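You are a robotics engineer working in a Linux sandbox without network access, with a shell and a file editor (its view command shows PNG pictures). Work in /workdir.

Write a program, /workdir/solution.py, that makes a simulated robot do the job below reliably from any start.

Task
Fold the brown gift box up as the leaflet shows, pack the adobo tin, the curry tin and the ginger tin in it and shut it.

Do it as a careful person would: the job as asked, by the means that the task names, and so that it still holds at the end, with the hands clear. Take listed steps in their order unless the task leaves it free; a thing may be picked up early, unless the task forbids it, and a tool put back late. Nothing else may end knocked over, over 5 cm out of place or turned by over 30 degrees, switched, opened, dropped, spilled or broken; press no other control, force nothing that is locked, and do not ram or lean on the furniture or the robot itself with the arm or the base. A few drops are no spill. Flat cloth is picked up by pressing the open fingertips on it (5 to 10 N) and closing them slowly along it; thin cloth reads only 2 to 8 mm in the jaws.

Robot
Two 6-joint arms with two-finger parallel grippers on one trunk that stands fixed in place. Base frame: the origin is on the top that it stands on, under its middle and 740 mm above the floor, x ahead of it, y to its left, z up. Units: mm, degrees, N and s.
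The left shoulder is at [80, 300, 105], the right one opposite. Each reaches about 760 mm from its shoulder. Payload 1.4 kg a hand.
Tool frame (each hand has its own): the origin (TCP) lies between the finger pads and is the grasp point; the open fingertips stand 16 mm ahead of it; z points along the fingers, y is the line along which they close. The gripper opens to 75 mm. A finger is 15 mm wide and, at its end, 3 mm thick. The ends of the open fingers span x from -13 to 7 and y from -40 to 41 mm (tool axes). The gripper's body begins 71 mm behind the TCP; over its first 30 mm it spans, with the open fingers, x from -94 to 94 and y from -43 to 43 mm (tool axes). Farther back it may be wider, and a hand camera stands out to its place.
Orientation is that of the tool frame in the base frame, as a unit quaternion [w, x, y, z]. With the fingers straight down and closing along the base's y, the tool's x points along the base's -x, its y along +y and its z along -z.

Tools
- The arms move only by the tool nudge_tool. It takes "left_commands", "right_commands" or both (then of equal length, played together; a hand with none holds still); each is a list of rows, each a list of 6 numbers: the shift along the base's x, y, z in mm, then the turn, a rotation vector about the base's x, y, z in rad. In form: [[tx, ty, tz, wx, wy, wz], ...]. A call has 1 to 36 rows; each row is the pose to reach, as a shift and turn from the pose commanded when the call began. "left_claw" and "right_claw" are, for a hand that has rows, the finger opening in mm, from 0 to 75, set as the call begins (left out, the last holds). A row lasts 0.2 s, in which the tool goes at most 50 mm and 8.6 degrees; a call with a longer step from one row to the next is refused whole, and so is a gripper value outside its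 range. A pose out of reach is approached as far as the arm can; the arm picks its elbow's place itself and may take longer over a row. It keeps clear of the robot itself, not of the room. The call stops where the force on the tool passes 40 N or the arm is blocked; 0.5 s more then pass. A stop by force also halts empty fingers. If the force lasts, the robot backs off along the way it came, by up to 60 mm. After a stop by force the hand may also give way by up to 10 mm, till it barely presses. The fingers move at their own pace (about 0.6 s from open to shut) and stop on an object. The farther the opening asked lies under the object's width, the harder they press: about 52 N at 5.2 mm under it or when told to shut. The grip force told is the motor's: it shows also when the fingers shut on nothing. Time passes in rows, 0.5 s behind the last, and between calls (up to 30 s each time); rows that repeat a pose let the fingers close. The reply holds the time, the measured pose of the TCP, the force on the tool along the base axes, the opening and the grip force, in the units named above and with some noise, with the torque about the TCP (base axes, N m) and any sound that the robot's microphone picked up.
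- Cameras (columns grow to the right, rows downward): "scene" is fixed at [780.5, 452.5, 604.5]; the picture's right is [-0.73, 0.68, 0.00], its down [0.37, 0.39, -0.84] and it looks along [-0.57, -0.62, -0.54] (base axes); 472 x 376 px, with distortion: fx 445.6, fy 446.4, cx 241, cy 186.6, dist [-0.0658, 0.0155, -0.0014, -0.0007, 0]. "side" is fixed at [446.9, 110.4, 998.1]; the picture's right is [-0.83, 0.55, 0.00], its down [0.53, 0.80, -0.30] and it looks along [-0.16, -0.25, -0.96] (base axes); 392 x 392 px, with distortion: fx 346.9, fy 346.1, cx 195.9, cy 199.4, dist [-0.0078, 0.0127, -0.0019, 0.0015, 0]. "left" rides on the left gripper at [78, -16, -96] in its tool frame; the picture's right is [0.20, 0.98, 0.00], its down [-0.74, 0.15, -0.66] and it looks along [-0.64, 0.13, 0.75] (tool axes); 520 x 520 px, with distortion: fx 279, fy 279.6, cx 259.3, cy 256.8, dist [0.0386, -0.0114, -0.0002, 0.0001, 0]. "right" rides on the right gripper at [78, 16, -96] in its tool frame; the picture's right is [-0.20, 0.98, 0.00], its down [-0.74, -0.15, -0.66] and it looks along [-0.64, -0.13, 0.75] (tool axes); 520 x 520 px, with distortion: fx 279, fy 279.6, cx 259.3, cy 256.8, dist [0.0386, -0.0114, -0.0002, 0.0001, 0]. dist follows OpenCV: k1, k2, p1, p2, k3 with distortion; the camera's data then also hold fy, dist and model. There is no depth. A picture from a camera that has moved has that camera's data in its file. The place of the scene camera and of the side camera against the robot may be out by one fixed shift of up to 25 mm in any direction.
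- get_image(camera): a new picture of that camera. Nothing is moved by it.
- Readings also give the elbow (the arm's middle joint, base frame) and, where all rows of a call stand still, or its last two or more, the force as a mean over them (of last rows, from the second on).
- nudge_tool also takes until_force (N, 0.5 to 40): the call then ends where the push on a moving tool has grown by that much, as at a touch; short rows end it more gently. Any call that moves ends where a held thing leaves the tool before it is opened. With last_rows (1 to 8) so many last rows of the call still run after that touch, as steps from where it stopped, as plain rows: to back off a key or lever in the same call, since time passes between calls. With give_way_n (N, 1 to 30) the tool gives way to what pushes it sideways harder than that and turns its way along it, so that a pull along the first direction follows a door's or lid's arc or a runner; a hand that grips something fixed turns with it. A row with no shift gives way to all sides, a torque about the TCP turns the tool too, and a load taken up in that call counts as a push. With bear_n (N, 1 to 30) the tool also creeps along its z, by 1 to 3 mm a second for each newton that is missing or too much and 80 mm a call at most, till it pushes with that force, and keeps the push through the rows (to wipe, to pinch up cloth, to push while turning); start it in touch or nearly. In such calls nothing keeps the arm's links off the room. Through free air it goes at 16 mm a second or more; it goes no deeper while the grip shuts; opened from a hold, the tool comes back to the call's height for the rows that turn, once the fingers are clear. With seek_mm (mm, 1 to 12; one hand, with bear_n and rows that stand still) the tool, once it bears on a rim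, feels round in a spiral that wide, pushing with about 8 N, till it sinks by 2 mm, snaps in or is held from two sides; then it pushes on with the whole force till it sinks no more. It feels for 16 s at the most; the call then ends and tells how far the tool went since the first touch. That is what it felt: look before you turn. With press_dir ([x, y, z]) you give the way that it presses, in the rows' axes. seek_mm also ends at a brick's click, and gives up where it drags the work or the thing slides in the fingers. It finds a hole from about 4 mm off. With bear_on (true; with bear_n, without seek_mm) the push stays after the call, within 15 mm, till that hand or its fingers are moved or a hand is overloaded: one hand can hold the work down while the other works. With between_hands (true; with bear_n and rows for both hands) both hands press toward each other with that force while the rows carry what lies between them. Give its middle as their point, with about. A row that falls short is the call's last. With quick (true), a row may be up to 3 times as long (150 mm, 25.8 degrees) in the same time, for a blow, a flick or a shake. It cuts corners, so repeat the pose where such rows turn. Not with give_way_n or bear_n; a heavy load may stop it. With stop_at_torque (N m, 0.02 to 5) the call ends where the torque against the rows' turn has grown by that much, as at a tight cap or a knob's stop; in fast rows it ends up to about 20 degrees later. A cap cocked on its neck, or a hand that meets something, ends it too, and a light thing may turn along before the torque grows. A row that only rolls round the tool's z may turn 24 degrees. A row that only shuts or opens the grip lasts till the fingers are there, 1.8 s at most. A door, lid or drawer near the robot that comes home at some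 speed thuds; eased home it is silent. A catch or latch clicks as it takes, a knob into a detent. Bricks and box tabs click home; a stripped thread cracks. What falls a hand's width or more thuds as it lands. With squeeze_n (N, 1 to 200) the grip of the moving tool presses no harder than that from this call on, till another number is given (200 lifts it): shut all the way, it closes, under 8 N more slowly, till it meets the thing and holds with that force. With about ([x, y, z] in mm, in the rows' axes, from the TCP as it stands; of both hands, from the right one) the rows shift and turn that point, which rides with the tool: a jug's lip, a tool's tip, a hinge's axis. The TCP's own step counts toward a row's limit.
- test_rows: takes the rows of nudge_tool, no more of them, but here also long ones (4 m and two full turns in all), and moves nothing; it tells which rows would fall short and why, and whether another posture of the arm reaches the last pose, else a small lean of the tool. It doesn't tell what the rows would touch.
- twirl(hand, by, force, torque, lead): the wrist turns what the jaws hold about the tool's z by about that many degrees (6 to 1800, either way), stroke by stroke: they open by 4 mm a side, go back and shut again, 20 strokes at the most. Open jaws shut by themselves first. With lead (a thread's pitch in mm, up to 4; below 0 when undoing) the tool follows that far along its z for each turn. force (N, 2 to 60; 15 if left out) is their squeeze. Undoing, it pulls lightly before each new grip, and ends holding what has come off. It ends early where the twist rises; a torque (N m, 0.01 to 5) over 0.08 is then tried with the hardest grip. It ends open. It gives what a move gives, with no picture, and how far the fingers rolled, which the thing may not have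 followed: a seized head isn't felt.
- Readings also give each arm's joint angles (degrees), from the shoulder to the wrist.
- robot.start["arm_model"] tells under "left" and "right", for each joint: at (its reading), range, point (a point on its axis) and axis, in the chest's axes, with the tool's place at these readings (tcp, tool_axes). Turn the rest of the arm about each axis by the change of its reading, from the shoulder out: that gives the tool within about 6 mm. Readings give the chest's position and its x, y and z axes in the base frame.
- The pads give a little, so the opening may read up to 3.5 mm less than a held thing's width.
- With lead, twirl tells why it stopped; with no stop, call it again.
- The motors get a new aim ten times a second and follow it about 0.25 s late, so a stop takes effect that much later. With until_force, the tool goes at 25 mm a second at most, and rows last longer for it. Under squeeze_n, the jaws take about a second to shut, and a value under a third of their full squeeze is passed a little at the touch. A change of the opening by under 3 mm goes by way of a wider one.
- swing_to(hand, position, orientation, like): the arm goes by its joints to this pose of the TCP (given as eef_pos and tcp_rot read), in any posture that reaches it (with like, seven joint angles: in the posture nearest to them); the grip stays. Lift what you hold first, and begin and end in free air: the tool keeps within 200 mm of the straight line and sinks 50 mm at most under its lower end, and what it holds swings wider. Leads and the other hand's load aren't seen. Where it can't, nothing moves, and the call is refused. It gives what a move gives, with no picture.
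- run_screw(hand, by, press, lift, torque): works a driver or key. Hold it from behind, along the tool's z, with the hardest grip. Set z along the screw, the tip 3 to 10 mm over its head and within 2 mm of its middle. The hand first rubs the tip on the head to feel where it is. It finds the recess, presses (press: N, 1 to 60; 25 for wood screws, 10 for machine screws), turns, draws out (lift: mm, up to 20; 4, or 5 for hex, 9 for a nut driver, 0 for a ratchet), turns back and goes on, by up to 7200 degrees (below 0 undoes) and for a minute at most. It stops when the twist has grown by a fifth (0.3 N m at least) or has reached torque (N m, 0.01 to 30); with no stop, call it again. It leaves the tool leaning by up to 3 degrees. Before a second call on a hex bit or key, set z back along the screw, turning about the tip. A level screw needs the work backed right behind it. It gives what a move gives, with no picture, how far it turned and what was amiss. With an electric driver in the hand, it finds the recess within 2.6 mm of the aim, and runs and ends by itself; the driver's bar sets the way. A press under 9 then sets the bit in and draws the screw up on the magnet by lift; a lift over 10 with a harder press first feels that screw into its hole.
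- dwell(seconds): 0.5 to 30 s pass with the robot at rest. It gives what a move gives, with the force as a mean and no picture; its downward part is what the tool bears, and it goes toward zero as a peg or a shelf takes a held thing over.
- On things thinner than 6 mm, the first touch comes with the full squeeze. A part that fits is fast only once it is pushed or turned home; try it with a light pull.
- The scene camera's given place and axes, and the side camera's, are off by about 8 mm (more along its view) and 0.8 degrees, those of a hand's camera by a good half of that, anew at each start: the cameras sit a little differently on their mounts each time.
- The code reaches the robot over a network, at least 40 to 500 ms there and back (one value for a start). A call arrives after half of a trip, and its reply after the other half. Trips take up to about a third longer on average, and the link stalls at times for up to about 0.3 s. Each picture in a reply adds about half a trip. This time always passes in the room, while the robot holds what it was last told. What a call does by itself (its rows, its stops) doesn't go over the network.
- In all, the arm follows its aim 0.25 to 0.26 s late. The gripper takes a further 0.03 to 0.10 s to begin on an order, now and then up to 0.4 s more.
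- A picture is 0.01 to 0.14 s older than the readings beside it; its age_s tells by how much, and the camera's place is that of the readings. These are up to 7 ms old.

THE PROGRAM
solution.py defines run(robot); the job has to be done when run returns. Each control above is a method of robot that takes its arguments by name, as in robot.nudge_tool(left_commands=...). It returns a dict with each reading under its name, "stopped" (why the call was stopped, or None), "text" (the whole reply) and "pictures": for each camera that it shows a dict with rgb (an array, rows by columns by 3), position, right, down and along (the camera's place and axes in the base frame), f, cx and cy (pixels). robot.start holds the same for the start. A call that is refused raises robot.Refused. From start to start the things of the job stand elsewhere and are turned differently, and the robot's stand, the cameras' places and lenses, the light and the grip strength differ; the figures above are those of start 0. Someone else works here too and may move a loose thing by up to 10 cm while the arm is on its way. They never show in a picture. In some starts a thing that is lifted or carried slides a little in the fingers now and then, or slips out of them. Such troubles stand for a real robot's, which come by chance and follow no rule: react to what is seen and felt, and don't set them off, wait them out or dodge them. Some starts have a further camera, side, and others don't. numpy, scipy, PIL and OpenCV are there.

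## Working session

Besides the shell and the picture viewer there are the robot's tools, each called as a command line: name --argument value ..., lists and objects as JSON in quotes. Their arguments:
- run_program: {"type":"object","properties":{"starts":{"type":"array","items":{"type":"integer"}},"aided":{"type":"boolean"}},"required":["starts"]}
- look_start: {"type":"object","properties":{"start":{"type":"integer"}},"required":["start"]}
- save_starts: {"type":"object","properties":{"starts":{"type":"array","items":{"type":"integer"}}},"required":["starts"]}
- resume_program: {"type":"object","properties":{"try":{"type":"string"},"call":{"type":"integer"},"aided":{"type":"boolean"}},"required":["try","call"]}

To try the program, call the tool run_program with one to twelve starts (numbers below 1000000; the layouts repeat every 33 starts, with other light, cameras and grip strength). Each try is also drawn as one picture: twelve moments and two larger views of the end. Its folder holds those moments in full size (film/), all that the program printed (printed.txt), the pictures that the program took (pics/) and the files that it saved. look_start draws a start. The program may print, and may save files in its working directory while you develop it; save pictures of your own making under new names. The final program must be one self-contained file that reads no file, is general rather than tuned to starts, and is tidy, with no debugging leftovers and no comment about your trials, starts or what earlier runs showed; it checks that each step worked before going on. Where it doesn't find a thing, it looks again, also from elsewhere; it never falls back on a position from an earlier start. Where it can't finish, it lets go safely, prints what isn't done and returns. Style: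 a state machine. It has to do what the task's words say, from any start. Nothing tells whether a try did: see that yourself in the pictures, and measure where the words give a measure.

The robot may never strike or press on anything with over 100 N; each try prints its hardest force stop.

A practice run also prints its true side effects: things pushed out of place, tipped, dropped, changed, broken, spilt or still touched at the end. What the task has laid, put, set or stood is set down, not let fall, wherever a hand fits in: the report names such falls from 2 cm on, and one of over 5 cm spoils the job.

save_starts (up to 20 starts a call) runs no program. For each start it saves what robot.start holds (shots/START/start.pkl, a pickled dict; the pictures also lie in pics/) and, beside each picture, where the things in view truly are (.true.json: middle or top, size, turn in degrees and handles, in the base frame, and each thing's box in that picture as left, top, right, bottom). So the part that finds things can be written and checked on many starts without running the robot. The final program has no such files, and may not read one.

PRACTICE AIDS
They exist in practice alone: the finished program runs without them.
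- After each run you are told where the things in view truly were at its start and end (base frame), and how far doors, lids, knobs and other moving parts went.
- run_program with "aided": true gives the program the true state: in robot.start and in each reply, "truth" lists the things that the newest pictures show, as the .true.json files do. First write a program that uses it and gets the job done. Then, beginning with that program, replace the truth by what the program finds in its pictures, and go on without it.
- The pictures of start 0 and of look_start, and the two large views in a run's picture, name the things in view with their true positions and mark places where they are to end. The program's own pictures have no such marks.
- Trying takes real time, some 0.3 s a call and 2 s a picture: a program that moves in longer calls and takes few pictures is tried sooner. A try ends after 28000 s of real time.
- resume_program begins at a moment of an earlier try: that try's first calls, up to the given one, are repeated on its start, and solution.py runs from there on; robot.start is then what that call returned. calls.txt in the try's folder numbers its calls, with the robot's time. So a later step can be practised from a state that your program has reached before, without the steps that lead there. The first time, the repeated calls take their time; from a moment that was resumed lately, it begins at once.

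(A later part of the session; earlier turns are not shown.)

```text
truly, at the end (base frame, mm): white tin board middle [193.0, 595.0, 4.0], turned 160.0 degrees; brown gift box left wall top middle [354.0, 210.0, 67.0], turned to 89.4 degrees (shut 90.0, open 0.0); brown gift box left front ear middle [316.0, 211.0, 35.0], turned to 89.5 degrees (shut 90.0, open 0.0); brown gift box left outer wall middle [354.0, 213.0, 34.0], turned to 89.6 degrees (shut 90.0, open 0.0); brown gift box left lid wing middle [356.0, 202.0, 40.0], turned to 89.1 degrees (shut 90.0, open 0.0); brown gift box right wall top middle [352.0, 10.0, 67.0], turned to 88.9 degrees (shut 90.0, open 0.0); brown gift box right front ear middle [313.0, 10.0, 35.0], turned to 89.5 degrees (shut 90.0, open 0.0); brown gift box right outer wall middle [352.0, 6.0, 34.0], turned to 89.6 degrees (shut 90.0, open 0.0); brown gift box right inner wall middle [352.0, 14.0, 35.0], turned to 90.5 degrees (shut 90.0, open 0.0); brown gift box lid middle [355.0, 110.0, 64.0], turned to 92.7 degrees (shut 90.0, open 0.0); brown gift box front wall middle [286.0, 111.0, 34.0], turned to 84.5 degrees (shut 90.0, open 0.0); brown gift box tuck flap middle [292.0, 111.0, 33.0], turned to 86.6 degrees (shut 90.0, open 0.0); brown gift box back wall middle [417.0, 109.0, 34.0], turned to 89.4 degrees (shut 90.0, open 0.0)
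truly, parts that move: brown gift box right front ear turns from 90 (shut) to 0 (open) degrees: -0 at the start, -0 to 152.1 on the way, 89.5 at the end; brown gift box front wall turns from 90 (shut) to 0 (open) degrees: 0 at the start, -4.4 to 93.1 on the way, 84.5 at the end; brown gift box right outer wall turns from 90 (shut) to 0 (open) degrees: 0 at the start, -0.6 to 90.4 on the way, 89.6 at the end; brown gift box right wall top turns from 90 (shut) to 0 (open) degrees: 0 at the start, 0 to 98.3 on the way, 88.9 at the end; brown gift box right inner wall turns from 90 (shut) to 0 (open) degrees: 0 at the start, 0 to 111.8 on the way, 90.5 at the end; brown gift box left front ear turns from 90 (shut) to 0 (open) degrees: -0 at the start, -0 to 153.7 on the way, 89.5 at the end; brown gift box left inner wall turns from 90 (shut) to 0 (open) degrees: 0 at the start, 0 to 111.2 on the way, 90 at the end; brown gift box right back ear turns from 90 (shut) to 0 (open) degrees: 0 at the start, -27.9 to 158.8 on the way, 89.6 at the end

start 118: the program ran to its end; ended at 1039 s after 430 calls; force stops 0; side effects: none; picture: runs/103_start118/film.png
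truly, at the start (base frame, mm): brown gift box middle [288.0, -154.0, 2.0], turned 107.0 degrees; adobo tin middle [376.0, 172.0, 17.0], turned 68.0 degrees; brown gift box inside top [284.0, -155.0, 3.0], turned 107.0 degrees; curry tin middle [290.0, 192.0, 17.0], turned 77.0 degrees; ginger tin middle [205.0, 212.0, 17.0], turned 86.0 degrees; brown gift box left front ear middle [416.0, -250.0, 2.0], turned to -0.0 degrees (shut 90.0, open 0.0); brown gift box left wall top middle [337.0, -318.0, 2.0], turned to 0.0 degrees (shut 90.0, open 0.0); brown gift box left outer wall middle [327.0, -284.0, 2.0], turned to 0.0 degrees (shut 90.0, open 0.0); brown gift box left inner wall middle [347.0, -352.0, 2.0], turned to 0.0 degrees (shut 90.0, open 0.0); white tin board middle [290.0, 192.0, 4.0], turned 77.0 degrees; brown gift box left back ear middle [234.0, -304.0, 2.0], turned to 0.0 degrees (shut 90.0, open 0.0); brown gift box front wall middle [380.0, -126.0, 2.0], turned to 0.0 degrees (shut 90.0, open 0.0); brown gift box back wall middle [195.0, -181.0, 2.0], turned to -0.0 degrees (shut 90.0, open 0.0); brown gift box left lid wing middle [137.0, -320.0, 2.0], turned to 0.0 degrees (shut 90.0, open 0.0); brown gift box right inner wall middle [228.0, 45.0, 2.0], turned to 0.0 degrees (shut 90.0, open 0.0); brown gift box right front ear middle [342.0, -3.0, 2.0], turned to -0.0 degrees (shut 90.0, open 0.0)
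truly, at the end (base frame, mm): brown gift box middle [419.0, -117.0, 2.0], turned -90.0 degrees; white tin board middle [290.0, 192.0, 4.0], turned 77.0 degrees; brown gift box right wall top middle [419.0, -218.0, 66.0], turned to 91.7 degrees (shut 90.0, open 0.0); brown gift box right outer wall middle [419.0, -221.0, 34.0], turned to 89.6 degrees (shut 90.0, open 0.0); brown gift box right inner wall middle [419.0, -214.0, 34.0], turned to 87.7 degrees (shut 90.0, open 0.0); brown gift box left front ear middle [381.0, -17.0, 35.0], turned to 89.5 degrees (shut 90.0, open 0.0); brown gift box left wall top middle [420.0, -17.0, 67.0], turned to 90.7 degrees (shut 90.0, open 0.0); brown gift box front wall middle [352.0, -117.0, 34.0], turned to 84.8 degrees (shut 90.0, open 0.0); brown gift box tuck flap middle [359.0, -117.0, 33.0], turned to 85.9 degrees (shut 90.0, open 0.0); brown gift box left outer wall middle [420.0, -14.0, 34.0], turned to 89.6 degrees (shut 90.0, open 0.0); brown gift box lid middle [422.0, -117.0, 64.0], turned to 93.3 degrees (shut 90.0, open 0.0); brown gift box back wall middle [484.0, -118.0, 34.0], turned to 88.8 degrees (shut 90.0, open 0.0)
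truly, parts that move: brown gift box left front ear turns from 90 (shut) to 0 (open) degrees: -0 at the start, -0.4 to 155.6 on the way, 89.5 at the end; brown gift box left wall top turns from 90 (shut) to 0 (open) degrees: 0 at the start, 0 to 98 on the way, 90.7 at the end; brown gift box left outer wall turns from 90 (shut) to 0 (open) degrees: 0 at the start, -0.8 to 90.4 on the way, 89.6 at the end; brown gift box left inner wall turns from 90 (shut) to 0 (open) degrees: 0 at the start, 0 to 111.7 on the way, 88.7 at the end; brown gift box left back ear turns from 90 (shut) to 0 (open) degrees: 0 at the start, -27.9 to 155.4 on the way, 89.6 at the end; brown gift box front wall turns from 90 (shut) to 0 (open) degrees: 0 at the start, -3.1 to 95.8 on the way, 84.8 at the end; brown gift box back wall turns from 90 (shut) to 0 (open) degrees: -0 at the start, -0.7 to 92.1 on the way, 88.8 at the end; brown gift box left lid wing turns from 90 (shut) to 0 (open) degrees: 0 at the start, -2.3 to 96.8 on the way, 89.1 at the end

start 119: the program ran to its end; ended at 990 s after 426 calls; force stops 0; side effects: none; picture: runs/103_start119/film.png
truly, at the start (base frame, mm): brown gift box middle [272.0, 214.0, 2.0], turned 88.0 degrees; adobo tin middle [35.0, 598.0, 17.0], turned -81.0 degrees; brown gift box inside top [268.0, 214.0, 3.0], turned 88.0 degrees; curry tin middle [119.0, 625.0, 17.0], turned -72.0 degrees; ginger tin middle [202.0, 651.0, 17.0], turned -63.0 degrees; brown gift box right front ear middle [371.0, 340.0, 2.0], turned to -0.0 degrees (shut 90.0, open 0.0); brown gift box front wall middle [368.0, 211.0, 2.0], turned to 0.0 degrees (shut 90.0, open 0.0); brown gift box right outer wall middle [277.0, 350.0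, 2.0], turned to 0.0 degrees (shut 90.0, open 0.0); brown gift box right wall top middle [278.0, 386.0, 2.0], turned to 0.0 degrees (shut 90.0, open 0.0); brown gift box right inner wall middle [279.0, 421.0, 2.0], turned to 0.0 degrees (shut 90.0, open 0.0); brown gift box left front ear middle [363.0, 82.0, 2.0], turned to -0.0 degrees (shut 90.0, open 0.0); brown gift box right back ear middle [181.0, 346.0, 2.0], turned to 0.0 degrees (shut 90.0, open 0.0); brown gift box back wall middle [175.0, 217.0, 2.0], turned to -0.0 degrees (shut 90.0, open 0.0); brown gift box left outer wall middle [268.0, 78.0, 2.0], turned to 0.0 degrees (shut 90.0, open 0.0); brown gift box left wall top middle [266.0, 42.0, 2.0], turned to 0.0 degrees (shut 90.0, open 0.0); brown gift box left back ear middle [173.0, 89.0, 2.0], turned to 0.0 degrees (shut 90.0, open 0.0)
truly, at the end (base frame, mm): brown gift box left wall top middle [348.0, 224.0, 67.0], turned to 90.0 degrees (shut 90.0, open 0.0); brown gift box left front ear middle [310.0, 222.0, 35.0], turned to 89.5 degrees (shut 90.0, open 0.0); brown gift box left outer wall middle [348.0, 228.0, 34.0], turned to 89.6 degrees (shut 90.0, open 0.0); white tin board middle [118.0, 625.0, 4.0], turned -72.0 degrees; brown gift box left inner wall middle [349.0, 220.0, 35.0], turned to 89.3 degrees (shut 90.0, open 0.0); brown gift box left lid wing middle [352.0, 217.0, 40.0], turned to 89.1 degrees (shut 90.0, open 0.0); brown gift box lid middle [357.0, 124.0, 64.0], turned to 93.3 degrees (shut 90.0, open 0.0); brown gift box tuck flap middle [294.0, 121.0, 33.0], turned to 85.9 degrees (shut 90.0, open 0.0); brown gift box front wall middle [288.0, 120.0, 34.0], turned to 84.6 degrees (shut 90.0, open 0.0); brown gift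 box right front ear middle [322.0, 22.0, 35.0], turned to 89.5 degrees (shut 90.0, open 0.0); brown gift box right wall top middle [361.0, 24.0, 67.0], turned to 89.2 degrees (shut 90.0, open 0.0); brown gift box back wall middle [419.0, 128.0, 34.0], turned to 88.8 degrees (shut 90.0, open 0.0); brown gift box right outer wall middle [361.0, 21.0, 34.0], turned to 89.6 degrees (shut 90.0, open 0.0); brown gift box right inner wall middle [360.0, 28.0, 35.0], turned to 90.2 degrees (shut 90.0, open 0.0); brown gift box right lid wing middle [363.0, 32.0, 40.0], turned to 89.1 degrees (shut 90.0, open 0.0)
truly, parts that move: brown gift box right front ear turns from 90 (shut) to 0 (open) degrees: -0 at the start, -0 to 154.7 on the way, 89.5 at the end; brown gift box front wall turns from 90 (shut) to 0 (open) degrees: 0 at the start, -3.5 to 93.3 on the way, 84.6 at the end; brown gift box right outer wall turns from 90 (shut) to 0 (open) degrees: 0 at the start, -1.5 to 90.4 on the way, 89.6 at the end; brown gift box right wall top turns from 90 (shut) to 0 (open) degrees: 0 at the start, -0.1 to 98.5 on the way, 89.2 at the end; brown gift box right inner wall turns from 90 (shut) to 0 (open) degrees: 0 at the start, 0 to 110.9 on the way, 90.2 at the end; brown gift box left front ear turns from 90 (shut) to 0 (open) degrees: -0 at the start, -0 to 153.3 on the way, 89.5 at the end; brown gift box right back ear turns from 90 (shut) to 0 (open) degrees: 0 at the start, -28.1 to 156.6 on the way, 89.6 at the end; brown gift box back wall turns from 90 (shut) to 0 (open) degrees: -0 at the start, -2 to 148.1 on the way, 88.8 at the end

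start 120: the program ran to its end; ended at 934 s after 424 calls; force stops 0; side effects: none; picture: runs/103_start120/film.png
truly, at the start (base frame, mm): brown gift box middle [260.0, -312.0, 2.0], turned 117.0 degrees; adobo tin middle [267.0, 176.0, 17.0], turned 120.0 degrees; brown gift box inside top [256.0, -314.0, 3.0], turned 117.0 degrees; curry tin middle [198.0, 120.0, 17.0], turned 129.0 degrees; ginger tin middle [130.0, 65.0, 17.0], turned 138.0 degrees; brown gift box front wall middle [345.0, -268.0, 2.0], turned to 0.0 degrees (shut 90.0, open 0.0); brown gift box left front ear middle [404.0, -382.0, 2.0], turned to -0.0 degrees (shut 90.0, open 0.0); brown gift box left outer wall middle [322.0, -433.0, 2.0], turned to 0.0 degrees (shut 90.0, open 0.0); brown gift box right front ear middle [285.0, -154.0, 2.0], turned to -0.0 degrees (shut 90.0, open 0.0); brown gift box left wall top middle [339.0, -464.0, 2.0], turned to 0.0 degrees (shut 90.0, open 0.0); brown gift box left inner wall middle [355.0, -496.0, 2.0], turned to 0.0 degrees (shut 90.0, open 0.0); brown gift box right outer wall middle [197.0, -191.0, 2.0], turned to 0.0 degrees (shut 90.0, open 0.0); brown gift box back wall middle [174.0, -356.0, 2.0], turned to -0.0 degrees (shut 90.0, open 0.0); brown gift box left back ear middle [234.0, -470.0, 2.0], turned to 0.0 degrees (shut 90.0, open 0.0); brown gift box right wall top middle [181.0, -159.0, 2.0], turned to 0.0 degrees (shut 90.0, open 0.0); white tin board middle [198.0, 120.0, 4.0], turned 129.0 degrees
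truly, at the end (base frame, mm): brown gift box middle [359.0, -124.0, 2.0], turned -92.0 degrees; brown gift box right wall top middle [355.0, -225.0, 66.0], turned to 91.9 degrees (shut 90.0, open 0.0); brown gift box right front ear middle [317.0, -223.0, 35.0], turned to 89.5 degrees (shut 90.0, open 0.0); brown gift box right outer wall middle [355.0, -228.0, 34.0], turned to 89.6 degrees (shut 90.0, open 0.0); white tin board middle [202.0, 118.0, 4.0], turned 129.0 degrees; brown gift box right inner wall middle [355.0, -221.0, 34.0], turned to 87.5 degrees (shut 90.0, open 0.0); brown gift box right lid wing middle [357.0, -217.0, 40.0], turned to 89.1 degrees (shut 90.0, open 0.0); brown gift box lid middle [361.0, -125.0, 64.0], turned to 92.8 degrees (shut 90.0, open 0.0); brown gift box tuck flap middle [298.0, -122.0, 33.0], turned to 86.5 degrees (shut 90.0, open 0.0); brown gift box front wall middle [292.0, -122.0, 34.0], turned to 84.9 degrees (shut 90.0, open 0.0); brown gift box left wall top middle [363.0, -24.0, 66.0], turned to 91.6 degrees (shut 90.0, open 0.0); brown gift box left front ear middle [325.0, -23.0, 35.0], turned to 89.5 degrees (shut 90.0, open 0.0); brown gift box left outer wall middle [363.0, -21.0, 34.0], turned to 89.6 degrees (shut 90.0, open 0.0); brown gift box back wall middle [423.0, -127.0, 34.0], turned to 89.4 degrees (shut 90.0, open 0.0); brown gift box left inner wall middle [363.0, -28.0, 34.0], turned to 87.8 degrees (shut 90.0, open 0.0); brown gift box left lid wing middle [365.0, -32.0, 40.0], turned to 89.1 degrees (shut 90.0, open 0.0)
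truly, parts that move: brown gift box front wall turns from 90 (shut) to 0 (open) degrees: 0 at the start, -2 to 94.5 on the way, 84.9 at the end; brown gift box left front ear turns from 90 (shut) to 0 (open) degrees: -0 at the start, -0 to 153.7 on the way, 89.5 at the end; brown gift box left outer wall turns from 90 (shut) to 0 (open) degrees: 0 at the start, -0.5 to 90.4 on the way, 89.6 at the end; brown gift box right front ear turns from 90 (shut) to 0 (open) degrees: -0 at the start, -0 to 152.7 on the way, 89.5 at the end; brown gift box left wall top turns from 90 (shut) to 0 (open) degrees: 0 at the start, -0.1 to 98.4 on the way, 91.6 at the end; brown gift box left inner wall turns from 90 (shut) to 0 (open) degrees: 0 at the start, -0.1 to 103.9 on the way, 87.8 at the end; brown gift box right outer wall turns from 90 (shut) to 0 (open) degrees: 0 at the start, -0.7 to 90.6 on the way, 89.6 at the end; brown gift box back wall turns from 90 (shut) to 0 (open) degrees: -0 at the start, -0.4 to 148.2 on the way, 89.4 at the end

start 121: the program ran to its end; ended at 1010 s after 449 calls; force stops 1, the hardest at 40 N; side effects: none; picture: runs/103_start121/film.png
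truly, at the start (base frame, mm): brown gift box middle [230.0, -318.0, 2.0], turned 101.0 degrees; adobo tin middle [296.0, 48.0, 17.0], turned 41.0 degrees; brown gift box inside top [226.0, -319.0, 3.0], turned 101.0 degrees; curry tin middle [228.0, 104.0, 17.0], turned 50.0 degrees; ginger tin middle [161.0, 161.0, 17.0], turned 59.0 degrees; brown gift box front wall middle [325.0, -300.0, 2.0], turned to 0.0 degrees (shut 90.0, open 0.0); brown gift box left front ear middle [348.0, -426.0, 2.0], turned to -0.0 degrees (shut 90.0, open 0.0); brown gift box right front ear middle [299.0, -174.0, 2.0], turned to -0.0 degrees (shut 90.0, open 0.0); brown gift box left outer wall middle [256.0, -452.0, 2.0], turned to 0.0 degrees (shut 90.0, open 0.0); brown gift box right outer wall middle [204.0, -184.0, 2.0], turned to 0.0 degrees (shut 90.0, open 0.0); brown gift box left wall top middle [263.0, -487.0, 2.0], turned to 0.0 degrees (shut 90.0, open 0.0); brown gift box right wall top middle [198.0, -149.0, 2.0], turned to 0.0 degrees (shut 90.0, open 0.0); white tin board middle [228.0, 104.0, 4.0], turned 50.0 degrees; brown gift box left inner wall middle [269.0, -521.0, 2.0], turned to 0.0 degrees (shut 90.0, open 0.0); brown gift box back wall middle [135.0, -336.0, 2.0], turned to -0.0 degrees (shut 90.0, open 0.0); brown gift box right inner wall middle [191.0, -115.0, 2.0], turned to 0.0 degrees (shut 90.0, open 0.0)
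truly, at the end (base frame, mm): brown gift box middle [312.0, -143.0, 2.0], turned -98.0 degrees; brown gift box right wall top middle [297.0, -242.0, 67.0], turned to 90.7 degrees (shut 90.0, open 0.0); brown gift box right outer wall middle [297.0, -245.0, 34.0], turned to 89.6 degrees (shut 90.0, open 0.0); brown gift box right inner wall middle [298.0, -238.0, 34.0], turned to 88.7 degrees (shut 90.0, open 0.0); brown gift box right lid wing middle [301.0, -234.0, 40.0], turned to 89.1 degrees (shut 90.0, open 0.0); brown gift box right front ear middle [260.0, -236.0, 35.0], turned to 89.5 degrees (shut 90.0, open 0.0); white tin board middle [221.0, 109.0, 4.0], turned 50.0 degrees; brown gift box lid middle [314.0, -143.0, 64.0], turned to 92.8 degrees (shut 90.0, open 0.0); brown gift box back wall middle [375.0, -152.0, 34.0], turned to 89.3 degrees (shut 90.0, open 0.0); brown gift box tuck flap middle [252.0, -134.0, 33.0], turned to 86.5 degrees (shut 90.0, open 0.0); brown gift box front wall middle [245.0, -133.0, 34.0], turned to 84.7 degrees (shut 90.0, open 0.0); brown gift box left front ear middle [288.0, -38.0, 35.0], turned to 89.5 degrees (shut 90.0, open 0.0); brown gift box left wall top middle [326.0, -43.0, 67.0], turned to 88.6 degrees (shut 90.0, open 0.0); brown gift box left outer wall middle [326.0, -40.0, 34.0], turned to 89.6 degrees (shut 90.0, open 0.0); brown gift box left inner wall middle [325.0, -47.0, 35.0], turned to 90.8 degrees (shut 90.0, open 0.0); brown gift box left lid wing middle [327.0, -51.0, 40.0], turned to 89.1 degrees (shut 90.0, open 0.0)
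truly, parts that move: brown gift box front wall turns from 90 (shut) to 0 (open) degrees: 0 at the start, -4.3 to 94.2 on the way, 84.7 at the end; brown gift box left front ear turns from 90 (shut) to 0 (open) degrees: -0 at the start, -0 to 154.7 on the way, 89.5 at the end; brown gift box right front ear turns from 90 (shut) to 0 (open) degrees: -0 at the start, -1.1 to 153.1 on the way, 89.5 at the end; brown gift box left outer wall turns from 90 (shut) to 0 (open) degrees: 0 at the start, -0.6 to 90.4 on the way, 89.6 at the end; brown gift box right outer wall turns from 90 (shut) to 0 (open) degrees: 0 at the start, -0.5 to 90.5 on the way, 89.6 at the end; brown gift box left wall top turns from 90 (shut) to 0 (open) degrees: 0 at the start, 0 to 98 on the way, 88.6 at the end; brown gift box right wall top turns from 90 (shut) to 0 (open) degrees: 0 at the start, -0.2 to 94 on the way, 90.7 at the end; brown gift box left inner wall turns from 90 (shut) to 0 (open) degrees: 0 at the start, 0 to 111.9 on the way, 90.8 at the end
turn_round: stopped in row 2 (right hand): the force on the tool passed its limit at 40 N (the readings are from after the stop); the commanded pose is now the measured one

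start 122: the program ran to its end; ended at 1138 s after 439 calls; force stops 0; side effects: none; picture: runs/103_start122/film.png
truly, at the start (base frame, mm): brown gift box middle [294.0, -226.0, 2.0], turned 107.0 degrees; adobo tin middle [139.0, 182.0, 17.0], turned -110.0 degrees; brown gift box inside top [290.0, -227.0, 3.0], turned 107.0 degrees; curry tin middle [225.0, 164.0, 17.0], turned -101.0 degrees; ginger tin middle [311.0, 147.0, 17.0], turned -92.0 degrees; brown gift box left front ear middle [424.0, -320.0, 2.0], turned to -0.0 degrees (shut 90.0, open 0.0); brown gift box left outer wall middle [335.0, -355.0, 2.0], turned to 0.0 degrees (shut 90.0, open 0.0); brown gift box front wall middle [386.0, -197.0, 2.0], turned to 0.0 degrees (shut 90.0, open 0.0); brown gift box left wall top middle [346.0, -389.0, 2.0], turned to 0.0 degrees (shut 90.0, open 0.0); brown gift box left inner wall middle [356.0, -423.0, 2.0], turned to 0.0 degrees (shut 90.0, open 0.0); brown gift box left back ear middle [242.0, -377.0, 2.0], turned to 0.0 degrees (shut 90.0, open 0.0); brown gift box back wall middle [202.0, -255.0, 2.0], turned to -0.0 degrees (shut 90.0, open 0.0); white tin board middle [225.0, 164.0, 4.0], turned -101.0 degrees; brown gift box right front ear middle [347.0, -74.0, 2.0], turned to -0.0 degrees (shut 90.0, open 0.0); brown gift box right outer wall middle [254.0, -96.0, 2.0], turned to 0.0 degrees (shut 90.0, open 0.0); brown gift box left lid wing middle [145.0, -394.0, 2.0], turned to 0.0 degrees (shut 90.0, open 0.0)
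truly, at the end (base frame, mm): brown gift box middle [354.0, -119.0, 2.0], turned -94.0 degrees; white tin board middle [219.0, 165.0, 4.0], turned -102.0 degrees; brown gift box right wall top middle [347.0, -219.0, 67.0], turned to 90.7 degrees (shut 90.0, open 0.0); brown gift box right outer wall middle [347.0, -222.0, 34.0], turned to 89.6 degrees (shut 90.0, open 0.0); brown gift box right inner wall middle [347.0, -215.0, 34.0], turned to 88.7 degrees (shut 90.0, open 0.0); brown gift box right lid wing middle [349.0, -211.0, 40.0], turned to 89.1 degrees (shut 90.0, open 0.0); brown gift box lid middle [355.0, -119.0, 64.0], turned to 91.7 degrees (shut 90.0, open 0.0); brown gift box left wall top middle [361.0, -19.0, 67.0], turned to 90.3 degrees (shut 90.0, open 0.0); brown gift box left front ear middle [322.0, -16.0, 35.0], turned to 89.5 degrees (shut 90.0, open 0.0); brown gift box tuck flap middle [293.0, -115.0, 33.0], turned to 87.7 degrees (shut 90.0, open 0.0); brown gift box front wall middle [287.0, -114.0, 34.0], turned to 84.7 degrees (shut 90.0, open 0.0); brown gift box left outer wall middle [361.0, -15.0, 34.0], turned to 89.6 degrees (shut 90.0, open 0.0); brown gift box left inner wall middle [360.0, -23.0, 34.0], turned to 89.1 degrees (shut 90.0, open 0.0); brown gift box left lid wing middle [361.0, -27.0, 40.0], turned to 89.1 degrees (shut 90.0, open 0.0); brown gift box back wall middle [417.0, -123.0, 34.0], turned to 90.5 degrees (shut 90.0, open 0.0)
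truly, parts that move: brown gift box left front ear turns from 90 (shut) to 0 (open) degrees: -0 at the start, -0 to 154.3 on the way, 89.5 at the end; brown gift box left outer wall turns from 90 (shut) to 0 (open) degrees: 0 at the start, 0 to 90.4 on the way, 89.6 at the end; brown gift box front wall turns from 90 (shut) to 0 (open) degrees: 0 at the start, -3.4 to 95.5 on the way, 84.7 at the end; brown gift box left wall top turns from 90 (shut) to 0 (open) degrees: 0 at the start, -0.1 to 99.3 on the way, 90.3 at the end; brown gift box left inner wall turns from 90 (shut) to 0 (open) degrees: 0 at the start, 0 to 110.6 on the way, 89.1 at the end; brown gift box left back ear turns from 90 (shut) to 0 (open) degrees: 0 at the start, -28.1 to 156.3 on the way, 89.6 at the end; brown gift box back wall turns from 90 (shut) to 0 (open) degrees: -0 at the start, -0.4 to 92.1 on the way, 90.5 at the end; brown gift box right front ear turns from 90 (shut) to 0 (open) degrees: -0 at the start, -0 to 153 on the way, 89.5 at the end
turn_round: the right hand has not got the front wall

start 123: the program ran to its end; ended at 984 s after 438 calls; force stops 1, the hardest at 40 N; side effects: none; picture: runs/103_start123/film.png
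truly, at the start (base frame, mm): brown gift box middle [325.0, 6.0, 2.0], turned 112.0 degrees; adobo tin middle [277.0, 308.0, 17.0], turned 20.0 degrees; brown gift box inside top [321.0, 4.0, 3.0], turned 112.0 degrees; curry tin middle [234.0, 385.0, 17.0], turned 29.0 degrees; ginger tin middle [192.0, 462.0, 17.0], turned 38.0 degrees; brown gift box left inner wall middle [401.0, -187.0, 2.0], turned to 0.0 degrees (shut 90.0, open 0.0); brown gift box left wall top middle [388.0, -154.0, 2.0], turned to 0.0 degrees (shut 90.0, open 0.0); brown gift box left outer wall middle [375.0, -121.0, 2.0], turned to 0.0 degrees (shut 90.0, open 0.0); brown gift box left back ear middle [284.0, -149.0, 2.0], turned to 0.0 degrees (shut 90.0, open 0.0); brown gift box left front ear middle [461.0, -79.0, 2.0], turned to -0.0 degrees (shut 90.0, open 0.0); white tin board middle [234.0, 385.0, 4.0], turned 29.0 degrees; brown gift box left lid wing middle [189.0, -173.0, 2.0], turned to 0.0 degrees (shut 90.0, open 0.0); brown gift box back wall middle [235.0, -30.0, 2.0], turned to -0.0 degrees (shut 90.0, open 0.0); brown gift box front wall middle [414.0, 41.0, 2.0], turned to 0.0 degrees (shut 90.0, open 0.0); brown gift box lid middle [147.0, -65.0, 2.0], turned to -0.0 degrees (shut 90.0, open 0.0); brown gift box tuck flap middle [62.0, -99.0, 2.0], turned to -0.0 degrees (shut 90.0, open 0.0)
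truly, at the end (base frame, mm): brown gift box middle [357.0, -121.0, 2.0], turned -93.0 degrees; white tin board middle [234.0, 385.0, 4.0], turned 29.0 degrees; brown gift box right wall top middle [351.0, -221.0, 67.0], turned to 90.7 degrees (shut 90.0, open 0.0); brown gift box right inner wall middle [352.0, -217.0, 34.0], turned to 88.7 degrees (shut 90.0, open 0.0); brown gift box lid middle [361.0, -121.0, 64.0], turned to 94.1 degrees (shut 90.0, open 0.0); brown gift box front wall middle [290.0, -117.0, 34.0], turned to 84.6 degrees (shut 90.0, open 0.0); brown gift box left wall top middle [363.0, -21.0, 67.0], turned to 90.1 degrees (shut 90.0, open 0.0); brown gift box left outer wall middle [363.0, -18.0, 34.0], turned to 89.5 degrees (shut 90.0, open 0.0); brown gift box back wall middle [422.0, -125.0, 34.0], turned to 88.0 degrees (shut 90.0, open 0.0); brown gift box left lid wing middle [366.0, -29.0, 40.0], turned to 89.1 degrees (shut 90.0, open 0.0)
truly, parts that move: brown gift box left inner wall turns from 90 (shut) to 0 (open) degrees: 0 at the start, 0 to 106.2 on the way, 89.3 at the end; brown gift box left wall top turns from 90 (shut) to 0 (open) degrees: 0 at the start, 0 to 99.3 on the way, 90.1 at the end; brown gift box left outer wall turns from 90 (shut) to 0 (open) degrees: 0 at the start, -0.8 to 90.4 on the way, 89.5 at the end; brown gift box left back ear turns from 90 (shut) to 0 (open) degrees: 0 at the start, -45.3 to 158.1 on the way, 89.6 at the end; brown gift box left front ear turns from 90 (shut) to 0 (open) degrees: -0 at the start, -0 to 154.3 on the way, 89.5 at the end; brown gift box left lid wing turns from 90 (shut) to 0 (open) degrees: 0 at the start, -2.7 to 97.2 on the way, 89.1 at the end; brown gift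 box back wall turns from 90 (shut) to 0 (open) degrees: -0 at the start, -0.8 to 94.8 on the way, 88 at the end; brown gift box front wall turns from 90 (shut) to 0 (open) degrees: 0 at the start, -4.4 to 93.1 on the way, 84.6 at the end
turn_round: stopped in row 3 (right hand): the force on the tool passed its limit at 40 N (the readings are from after the stop); the commanded pose is now the measured one
```

```bash
cd /workdir && cmp solution.py bak/clean_0305.py && echo same && python3 tmp/fin.py 103 112,370,-122 113,398,95 114,383,83 115,413,89 116,389,-104 117,353,110 118,419,-117 119,354,124 120,359,-124 121,312,-143 122,354,-119 123,357,-121; ls; cat tmp/fin.py
```

```text
same
bak
dev
pics
runs
shots
solution.py
src
start0
tmp
"""fin.py run start... : for each try the picture that shows most tins in the box late on, and the last scene picture"""
exec(open('dev/load.py').read())
import json,glob
run=int(sys.argv[1]); ims=[];labs=[]
def load(f):
    p=json.load(open(f[:-4]+'.json')); p['rgb']=cv2.imread(f)[...,::-1].copy(); return p
def crop(p,c,mm):
    v=View('side',p,None,TRUNK); px=v.project(c); r=int(mm*p['f']/v.depths(c))
    im=np.pad(p['rgb'][...,::-1],((400,400),(400,400),(0,0)))[int(px[1])+400-r:int(px[1])+400+r,int(px[0])+400-r:int(px[0])+400+r]
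    return cv2.resize(im,(300,300),interpolation=cv2.INTER_CUBIC)
for a in sys.argv[2:]:
    s,x,y=map(int,a.split(',')); d=rdir(run,s); c=np.array([x,y,10.])
    fs=sorted(glob.glob(d+'/pics/*.png'),key=lambda f:int(os.path.basename(f).split('_')[0]))
    best=None
    for f in [f for f in fs if f.endswith(('side.png','left.png','right.png'))][-45:]:
        p=load(f); v=View('side',p,None,TRUNK)
        if v.depths(c)<100 or not v.frames(c[None],40)[0]: continue
        g=ground_grid(c,130,3,15); col=v.sample(v.project(g)); fr=v.frames(g)
        sc=min((tin_likeness(col,n,BOX_SHADE)*fr).sum() for n in ('adobo tin','ginger tin'))
        if best is None or sc>best[0]: best=(sc,p,f)
    ims.append(np.clip(255*(crop(best[1],c,150)/255.)**0.65,0,255).astype(np.uint8)); labs.append(f'{s} '+os.path.basename(best[2])[:-4])
    ims.append(crop(load([f for f in fs if f.endswith('scene.png')][-1]),c+[0,0,30],150)); labs.append(f'{s} end')
sheet(ims,6,240,labs)
```

View /workdir/tmp/a.png

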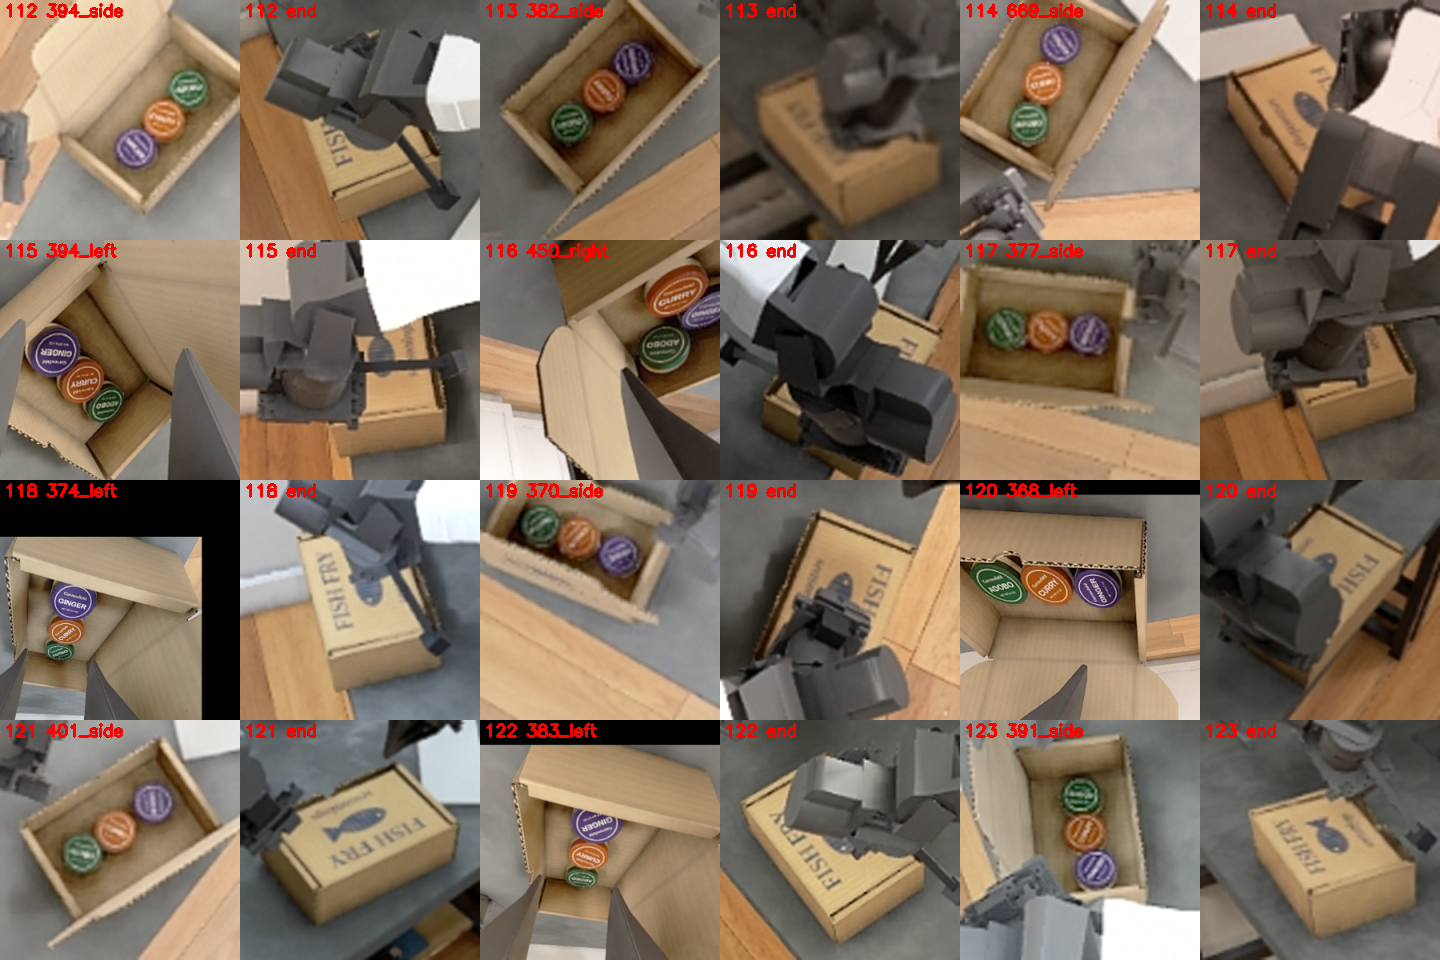

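run_program --starts '[124,125,126,127,128,129,130,131,132,133]'

```text
start 124: the program ran to its end; ended at 943 s after 430 calls; force stops 0; side effects: none; picture: runs/104_start124/film.png
truly, at the start (base frame, mm): brown gift box middle [281.0, 190.0, 2.0], turned 71.0 degrees; adobo tin middle [116.0, 598.0, 17.0], turned -83.0 degrees; brown gift box inside top [277.0, 192.0, 3.0], turned 71.0 degrees; curry tin middle [201.0, 623.0, 17.0], turned -74.0 degrees; ginger tin middle [285.0, 648.0, 17.0], turned -65.0 degrees; brown gift box right front ear middle [413.0, 281.0, 2.0], turned to -0.0 degrees (shut 90.0, open 0.0); brown gift box right outer wall middle [325.0, 319.0, 2.0], turned to 0.0 degrees (shut 90.0, open 0.0); brown gift box right wall top middle [337.0, 353.0, 2.0], turned to 0.0 degrees (shut 90.0, open 0.0); brown gift box right inner wall middle [348.0, 386.0, 2.0], turned to 0.0 degrees (shut 90.0, open 0.0); brown gift box front wall middle [372.0, 159.0, 2.0], turned to 0.0 degrees (shut 90.0, open 0.0); brown gift box right back ear middle [233.0, 343.0, 2.0], turned to 0.0 degrees (shut 90.0, open 0.0); brown gift box back wall middle [189.0, 222.0, 2.0], turned to -0.0 degrees (shut 90.0, open 0.0); brown gift box left front ear middle [329.0, 38.0, 2.0], turned to -0.0 degrees (shut 90.0, open 0.0); brown gift box right lid wing middle [136.0, 363.0, 2.0], turned to 0.0 degrees (shut 90.0, open 0.0); brown gift box left outer wall middle [236.0, 62.0, 2.0], turned to 0.0 degrees (shut 90.0, open 0.0); brown gift box lid middle [100.0, 252.0, 2.0], turned to -0.0 degrees (shut 90.0, open 0.0)
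truly, at the end (base frame, mm): brown gift box middle [361.0, 118.0, 2.0], turned -87.0 degrees; white tin board middle [202.0, 624.0, 4.0], turned -74.0 degrees; brown gift box left wall top middle [355.0, 218.0, 67.0], turned to 91.0 degrees (shut 90.0, open 0.0); brown gift box left front ear middle [317.0, 216.0, 35.0], turned to 89.5 degrees (shut 90.0, open 0.0); brown gift box left outer wall middle [355.0, 222.0, 34.0], turned to 89.5 degrees (shut 90.0, open 0.0); brown gift box left inner wall middle [355.0, 214.0, 34.0], turned to 88.4 degrees (shut 90.0, open 0.0); brown gift box left lid wing middle [359.0, 211.0, 40.0], turned to 89.1 degrees (shut 90.0, open 0.0); brown gift box lid middle [365.0, 118.0, 64.0], turned to 94.1 degrees (shut 90.0, open 0.0); brown gift box right wall top middle [367.0, 18.0, 67.0], turned to 90.8 degrees (shut 90.0, open 0.0); brown gift box right front ear middle [329.0, 16.0, 35.0], turned to 89.5 degrees (shut 90.0, open 0.0); brown gift box tuck flap middle [301.0, 115.0, 33.0], turned to 85.1 degrees (shut 90.0, open 0.0); brown gift box front wall middle [294.0, 114.0, 34.0], turned to 84.7 degrees (shut 90.0, open 0.0); brown gift box right inner wall middle [367.0, 22.0, 34.0], turned to 88.6 degrees (shut 90.0, open 0.0); brown gift box back wall middle [426.0, 122.0, 34.0], turned to 88.0 degrees (shut 90.0, open 0.0)
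truly, parts that move: brown gift box right front ear turns from 90 (shut) to 0 (open) degrees: -0 at the start, -0 to 152.5 on the way, 89.5 at the end; brown gift box right outer wall turns from 90 (shut) to 0 (open) degrees: 0 at the start, 0 to 90.4 on the way, 89.6 at the end; brown gift box right wall top turns from 90 (shut) to 0 (open) degrees: 0 at the start, 0 to 99.2 on the way, 90.8 at the end; brown gift box right inner wall turns from 90 (shut) to 0 (open) degrees: 0 at the start, 0 to 109.9 on the way, 88.6 at the end; brown gift box front wall turns from 90 (shut) to 0 (open) degrees: 0 at the start, -4.5 to 94.9 on the way, 84.7 at the end; brown gift box right back ear turns from 90 (shut) to 0 (open) degrees: 0 at the start, -27.8 to 157 on the way, 89.6 at the end; brown gift box back wall turns from 90 (shut) to 0 (open) degrees: -0 at the start, -1 to 148 on the way, 88 at the end; brown gift box left front ear turns from 90 (shut) to 0 (open) degrees: -0 at the start, -0 to 151.5 on the way, 89.5 at the end

start 125: the program ran to its end; ended at 1001 s after 446 calls; force stops 1, the hardest at 40 N; side effects: none; picture: runs/104_start125/film.png
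truly, at the start (base frame, mm): brown gift box middle [300.0, -200.0, 2.0], turned 79.0 degrees; adobo tin middle [164.0, 186.0, 17.0], turned -93.0 degrees; brown gift box inside top [296.0, -200.0, 3.0], turned 79.0 degrees; curry tin middle [251.0, 195.0, 17.0], turned -84.0 degrees; ginger tin middle [339.0, 204.0, 17.0], turned -75.0 degrees; brown gift box left front ear middle [369.0, -345.0, 2.0], turned to -0.0 degrees (shut 90.0, open 0.0); brown gift box front wall middle [394.0, -219.0, 2.0], turned to 0.0 degrees (shut 90.0, open 0.0); brown gift box left outer wall middle [274.0, -334.0, 2.0], turned to 0.0 degrees (shut 90.0, open 0.0); brown gift box left wall top middle [267.0, -369.0, 2.0], turned to 0.0 degrees (shut 90.0, open 0.0); white tin board middle [251.0, 195.0, 4.0], turned -84.0 degrees; brown gift box left inner wall middle [260.0, -404.0, 2.0], turned to 0.0 degrees (shut 90.0, open 0.0); brown gift box right front ear middle [418.0, -92.0, 2.0], turned to -0.0 degrees (shut 90.0, open 0.0); brown gift box left back ear middle [182.0, -309.0, 2.0], turned to 0.0 degrees (shut 90.0, open 0.0); brown gift box back wall middle [205.0, -182.0, 2.0], turned to -0.0 degrees (shut 90.0, open 0.0); brown gift box right outer wall middle [326.0, -67.0, 2.0], turned to 0.0 degrees (shut 90.0, open 0.0); brown gift box right wall top middle [333.0, -32.0, 2.0], turned to 0.0 degrees (shut 90.0, open 0.0)
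truly, at the end (base frame, mm): brown gift box middle [409.0, -74.0, 2.0], turned -84.0 degrees; white tin board middle [251.0, 195.0, 4.0], turned -84.0 degrees; brown gift box right front ear middle [382.0, -177.0, 35.0], turned to 89.5 degrees (shut 90.0, open 0.0); brown gift box left wall top middle [398.0, 26.0, 67.0], turned to 88.6 degrees (shut 90.0, open 0.0); brown gift box left front ear middle [360.0, 22.0, 35.0], turned to 89.5 degrees (shut 90.0, open 0.0); brown gift box left outer wall middle [398.0, 29.0, 34.0], turned to 89.6 degrees (shut 90.0, open 0.0); brown gift box right wall top middle [420.0, -173.0, 67.0], turned to 89.7 degrees (shut 90.0, open 0.0); brown gift box left inner wall middle [399.0, 22.0, 35.0], turned to 90.7 degrees (shut 90.0, open 0.0); brown gift box right outer wall middle [420.0, -177.0, 34.0], turned to 89.6 degrees (shut 90.0, open 0.0); brown gift box left lid wing middle [403.0, 18.0, 40.0], turned to 89.1 degrees (shut 90.0, open 0.0); brown gift box right inner wall middle [420.0, -170.0, 35.0], turned to 89.8 degrees (shut 90.0, open 0.0); brown gift box front wall middle [343.0, -81.0, 34.0], turned to 84.5 degrees (shut 90.0, open 0.0); brown gift box tuck flap middle [350.0, -80.0, 33.0], turned to 85.3 degrees (shut 90.0, open 0.0); brown gift box lid middle [413.0, -73.0, 64.0], turned to 93.9 degrees (shut 90.0, open 0.0); brown gift box back wall middle [474.0, -67.0, 34.0], turned to 88.2 degrees (shut 90.0, open 0.0)
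truly, parts that move: brown gift box left front ear turns from 90 (shut) to 0 (open) degrees: -0 at the start, -0 to 156.4 on the way, 89.5 at the end; brown gift box front wall turns from 90 (shut) to 0 (open) degrees: 0 at the start, -4.3 to 92.9 on the way, 84.5 at the end; brown gift box left outer wall turns from 90 (shut) to 0 (open) degrees: 0 at the start, -0.4 to 90.4 on the way, 89.6 at the end; brown gift box left wall top turns from 90 (shut) to 0 (open) degrees: 0 at the start, 0 to 98 on the way, 88.6 at the end; brown gift box left inner wall turns from 90 (shut) to 0 (open) degrees: 0 at the start, 0 to 111.5 on the way, 90.7 at the end; brown gift box right front ear turns from 90 (shut) to 0 (open) degrees: -0 at the start, -0 to 152.7 on the way, 89.5 at the end; brown gift box left back ear turns from 90 (shut) to 0 (open) degrees: 0 at the start, -35.1 to 153.6 on the way, 89.6 at the end; brown gift box back wall turns from 90 (shut) to 0 (open) degrees: -0 at the start, -0.8 to 94.8 on the way, 88.2 at the end
turn_round: stopped in row 4 (right hand): the force on the tool passed its limit at 40 N (the readings are from after the stop); the commanded pose is now the measured one

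start 126: the program ran to its end; ended at 1287 s after 584 calls; force stops 0; side effects: none; picture: runs/104_start126/film.png
truly, at the start (base frame, mm): brown gift box middle [265.0, -307.0, 2.0], turned 125.0 degrees; adobo tin middle [375.0, 114.0, 17.0], turned 110.0 degrees; brown gift box inside top [262.0, -309.0, 3.0], turned 125.0 degrees; curry tin middle [297.0, 72.0, 17.0], turned 119.0 degrees; ginger tin middle [220.0, 30.0, 17.0], turned 128.0 degrees; brown gift box left front ear middle [417.0, -359.0, 2.0], turned to -0.0 degrees (shut 90.0, open 0.0); brown gift box front wall middle [344.0, -252.0, 2.0], turned to 0.0 degrees (shut 90.0, open 0.0); brown gift box left outer wall middle [342.0, -419.0, 2.0], turned to 0.0 degrees (shut 90.0, open 0.0); brown gift box left wall top middle [363.0, -448.0, 2.0], turned to 0.0 degrees (shut 90.0, open 0.0); brown gift box left inner wall middle [383.0, -477.0, 2.0], turned to 0.0 degrees (shut 90.0, open 0.0); brown gift box right front ear middle [270.0, -147.0, 2.0], turned to -0.0 degrees (shut 90.0, open 0.0); brown gift box left back ear middle [260.0, -467.0, 2.0], turned to 0.0 degrees (shut 90.0, open 0.0); brown gift box back wall middle [186.0, -362.0, 2.0], turned to -0.0 degrees (shut 90.0, open 0.0); brown gift box right outer wall middle [187.0, -195.0, 2.0], turned to 0.0 degrees (shut 90.0, open 0.0); white tin board middle [297.0, 72.0, 4.0], turned 119.0 degrees; brown gift box right wall top middle [167.0, -166.0, 2.0], turned to 0.0 degrees (shut 90.0, open 0.0)
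truly, at the end (base frame, mm): brown gift box middle [437.0, -106.0, 2.0], turned -84.0 degrees; white tin board middle [290.0, 74.0, 4.0], turned 118.0 degrees; brown gift box right front ear middle [409.0, -210.0, 35.0], turned to 89.5 degrees (shut 90.0, open 0.0); brown gift box right wall top middle [447.0, -206.0, 67.0], turned to 89.4 degrees (shut 90.0, open 0.0); brown gift box right outer wall middle [447.0, -209.0, 34.0], turned to 89.5 degrees (shut 90.0, open 0.0); brown gift box right inner wall middle [447.0, -202.0, 35.0], turned to 90.0 degrees (shut 90.0, open 0.0); brown gift box right lid wing middle [451.0, -198.0, 40.0], turned to 89.1 degrees (shut 90.0, open 0.0); brown gift box left front ear middle [388.0, -11.0, 35.0], turned to 89.5 degrees (shut 90.0, open 0.0); brown gift box left wall top middle [426.0, -6.0, 67.0], turned to 88.9 degrees (shut 90.0, open 0.0); brown gift box left outer wall middle [426.0, -3.0, 34.0], turned to 89.5 degrees (shut 90.0, open 0.0); brown gift box front wall middle [370.0, -113.0, 34.0], turned to 84.5 degrees (shut 90.0, open 0.0); brown gift box tuck flap middle [378.0, -112.0, 33.0], turned to 83.9 degrees (shut 90.0, open 0.0); brown gift box left lid wing middle [432.0, -14.0, 40.0], turned to 89.1 degrees (shut 90.0, open 0.0); brown gift box lid middle [442.0, -106.0, 64.0], turned to 95.2 degrees (shut 90.0, open 0.0); brown gift box back wall middle [502.0, -99.0, 34.0], turned to 86.9 degrees (shut 90.0, open 0.0)
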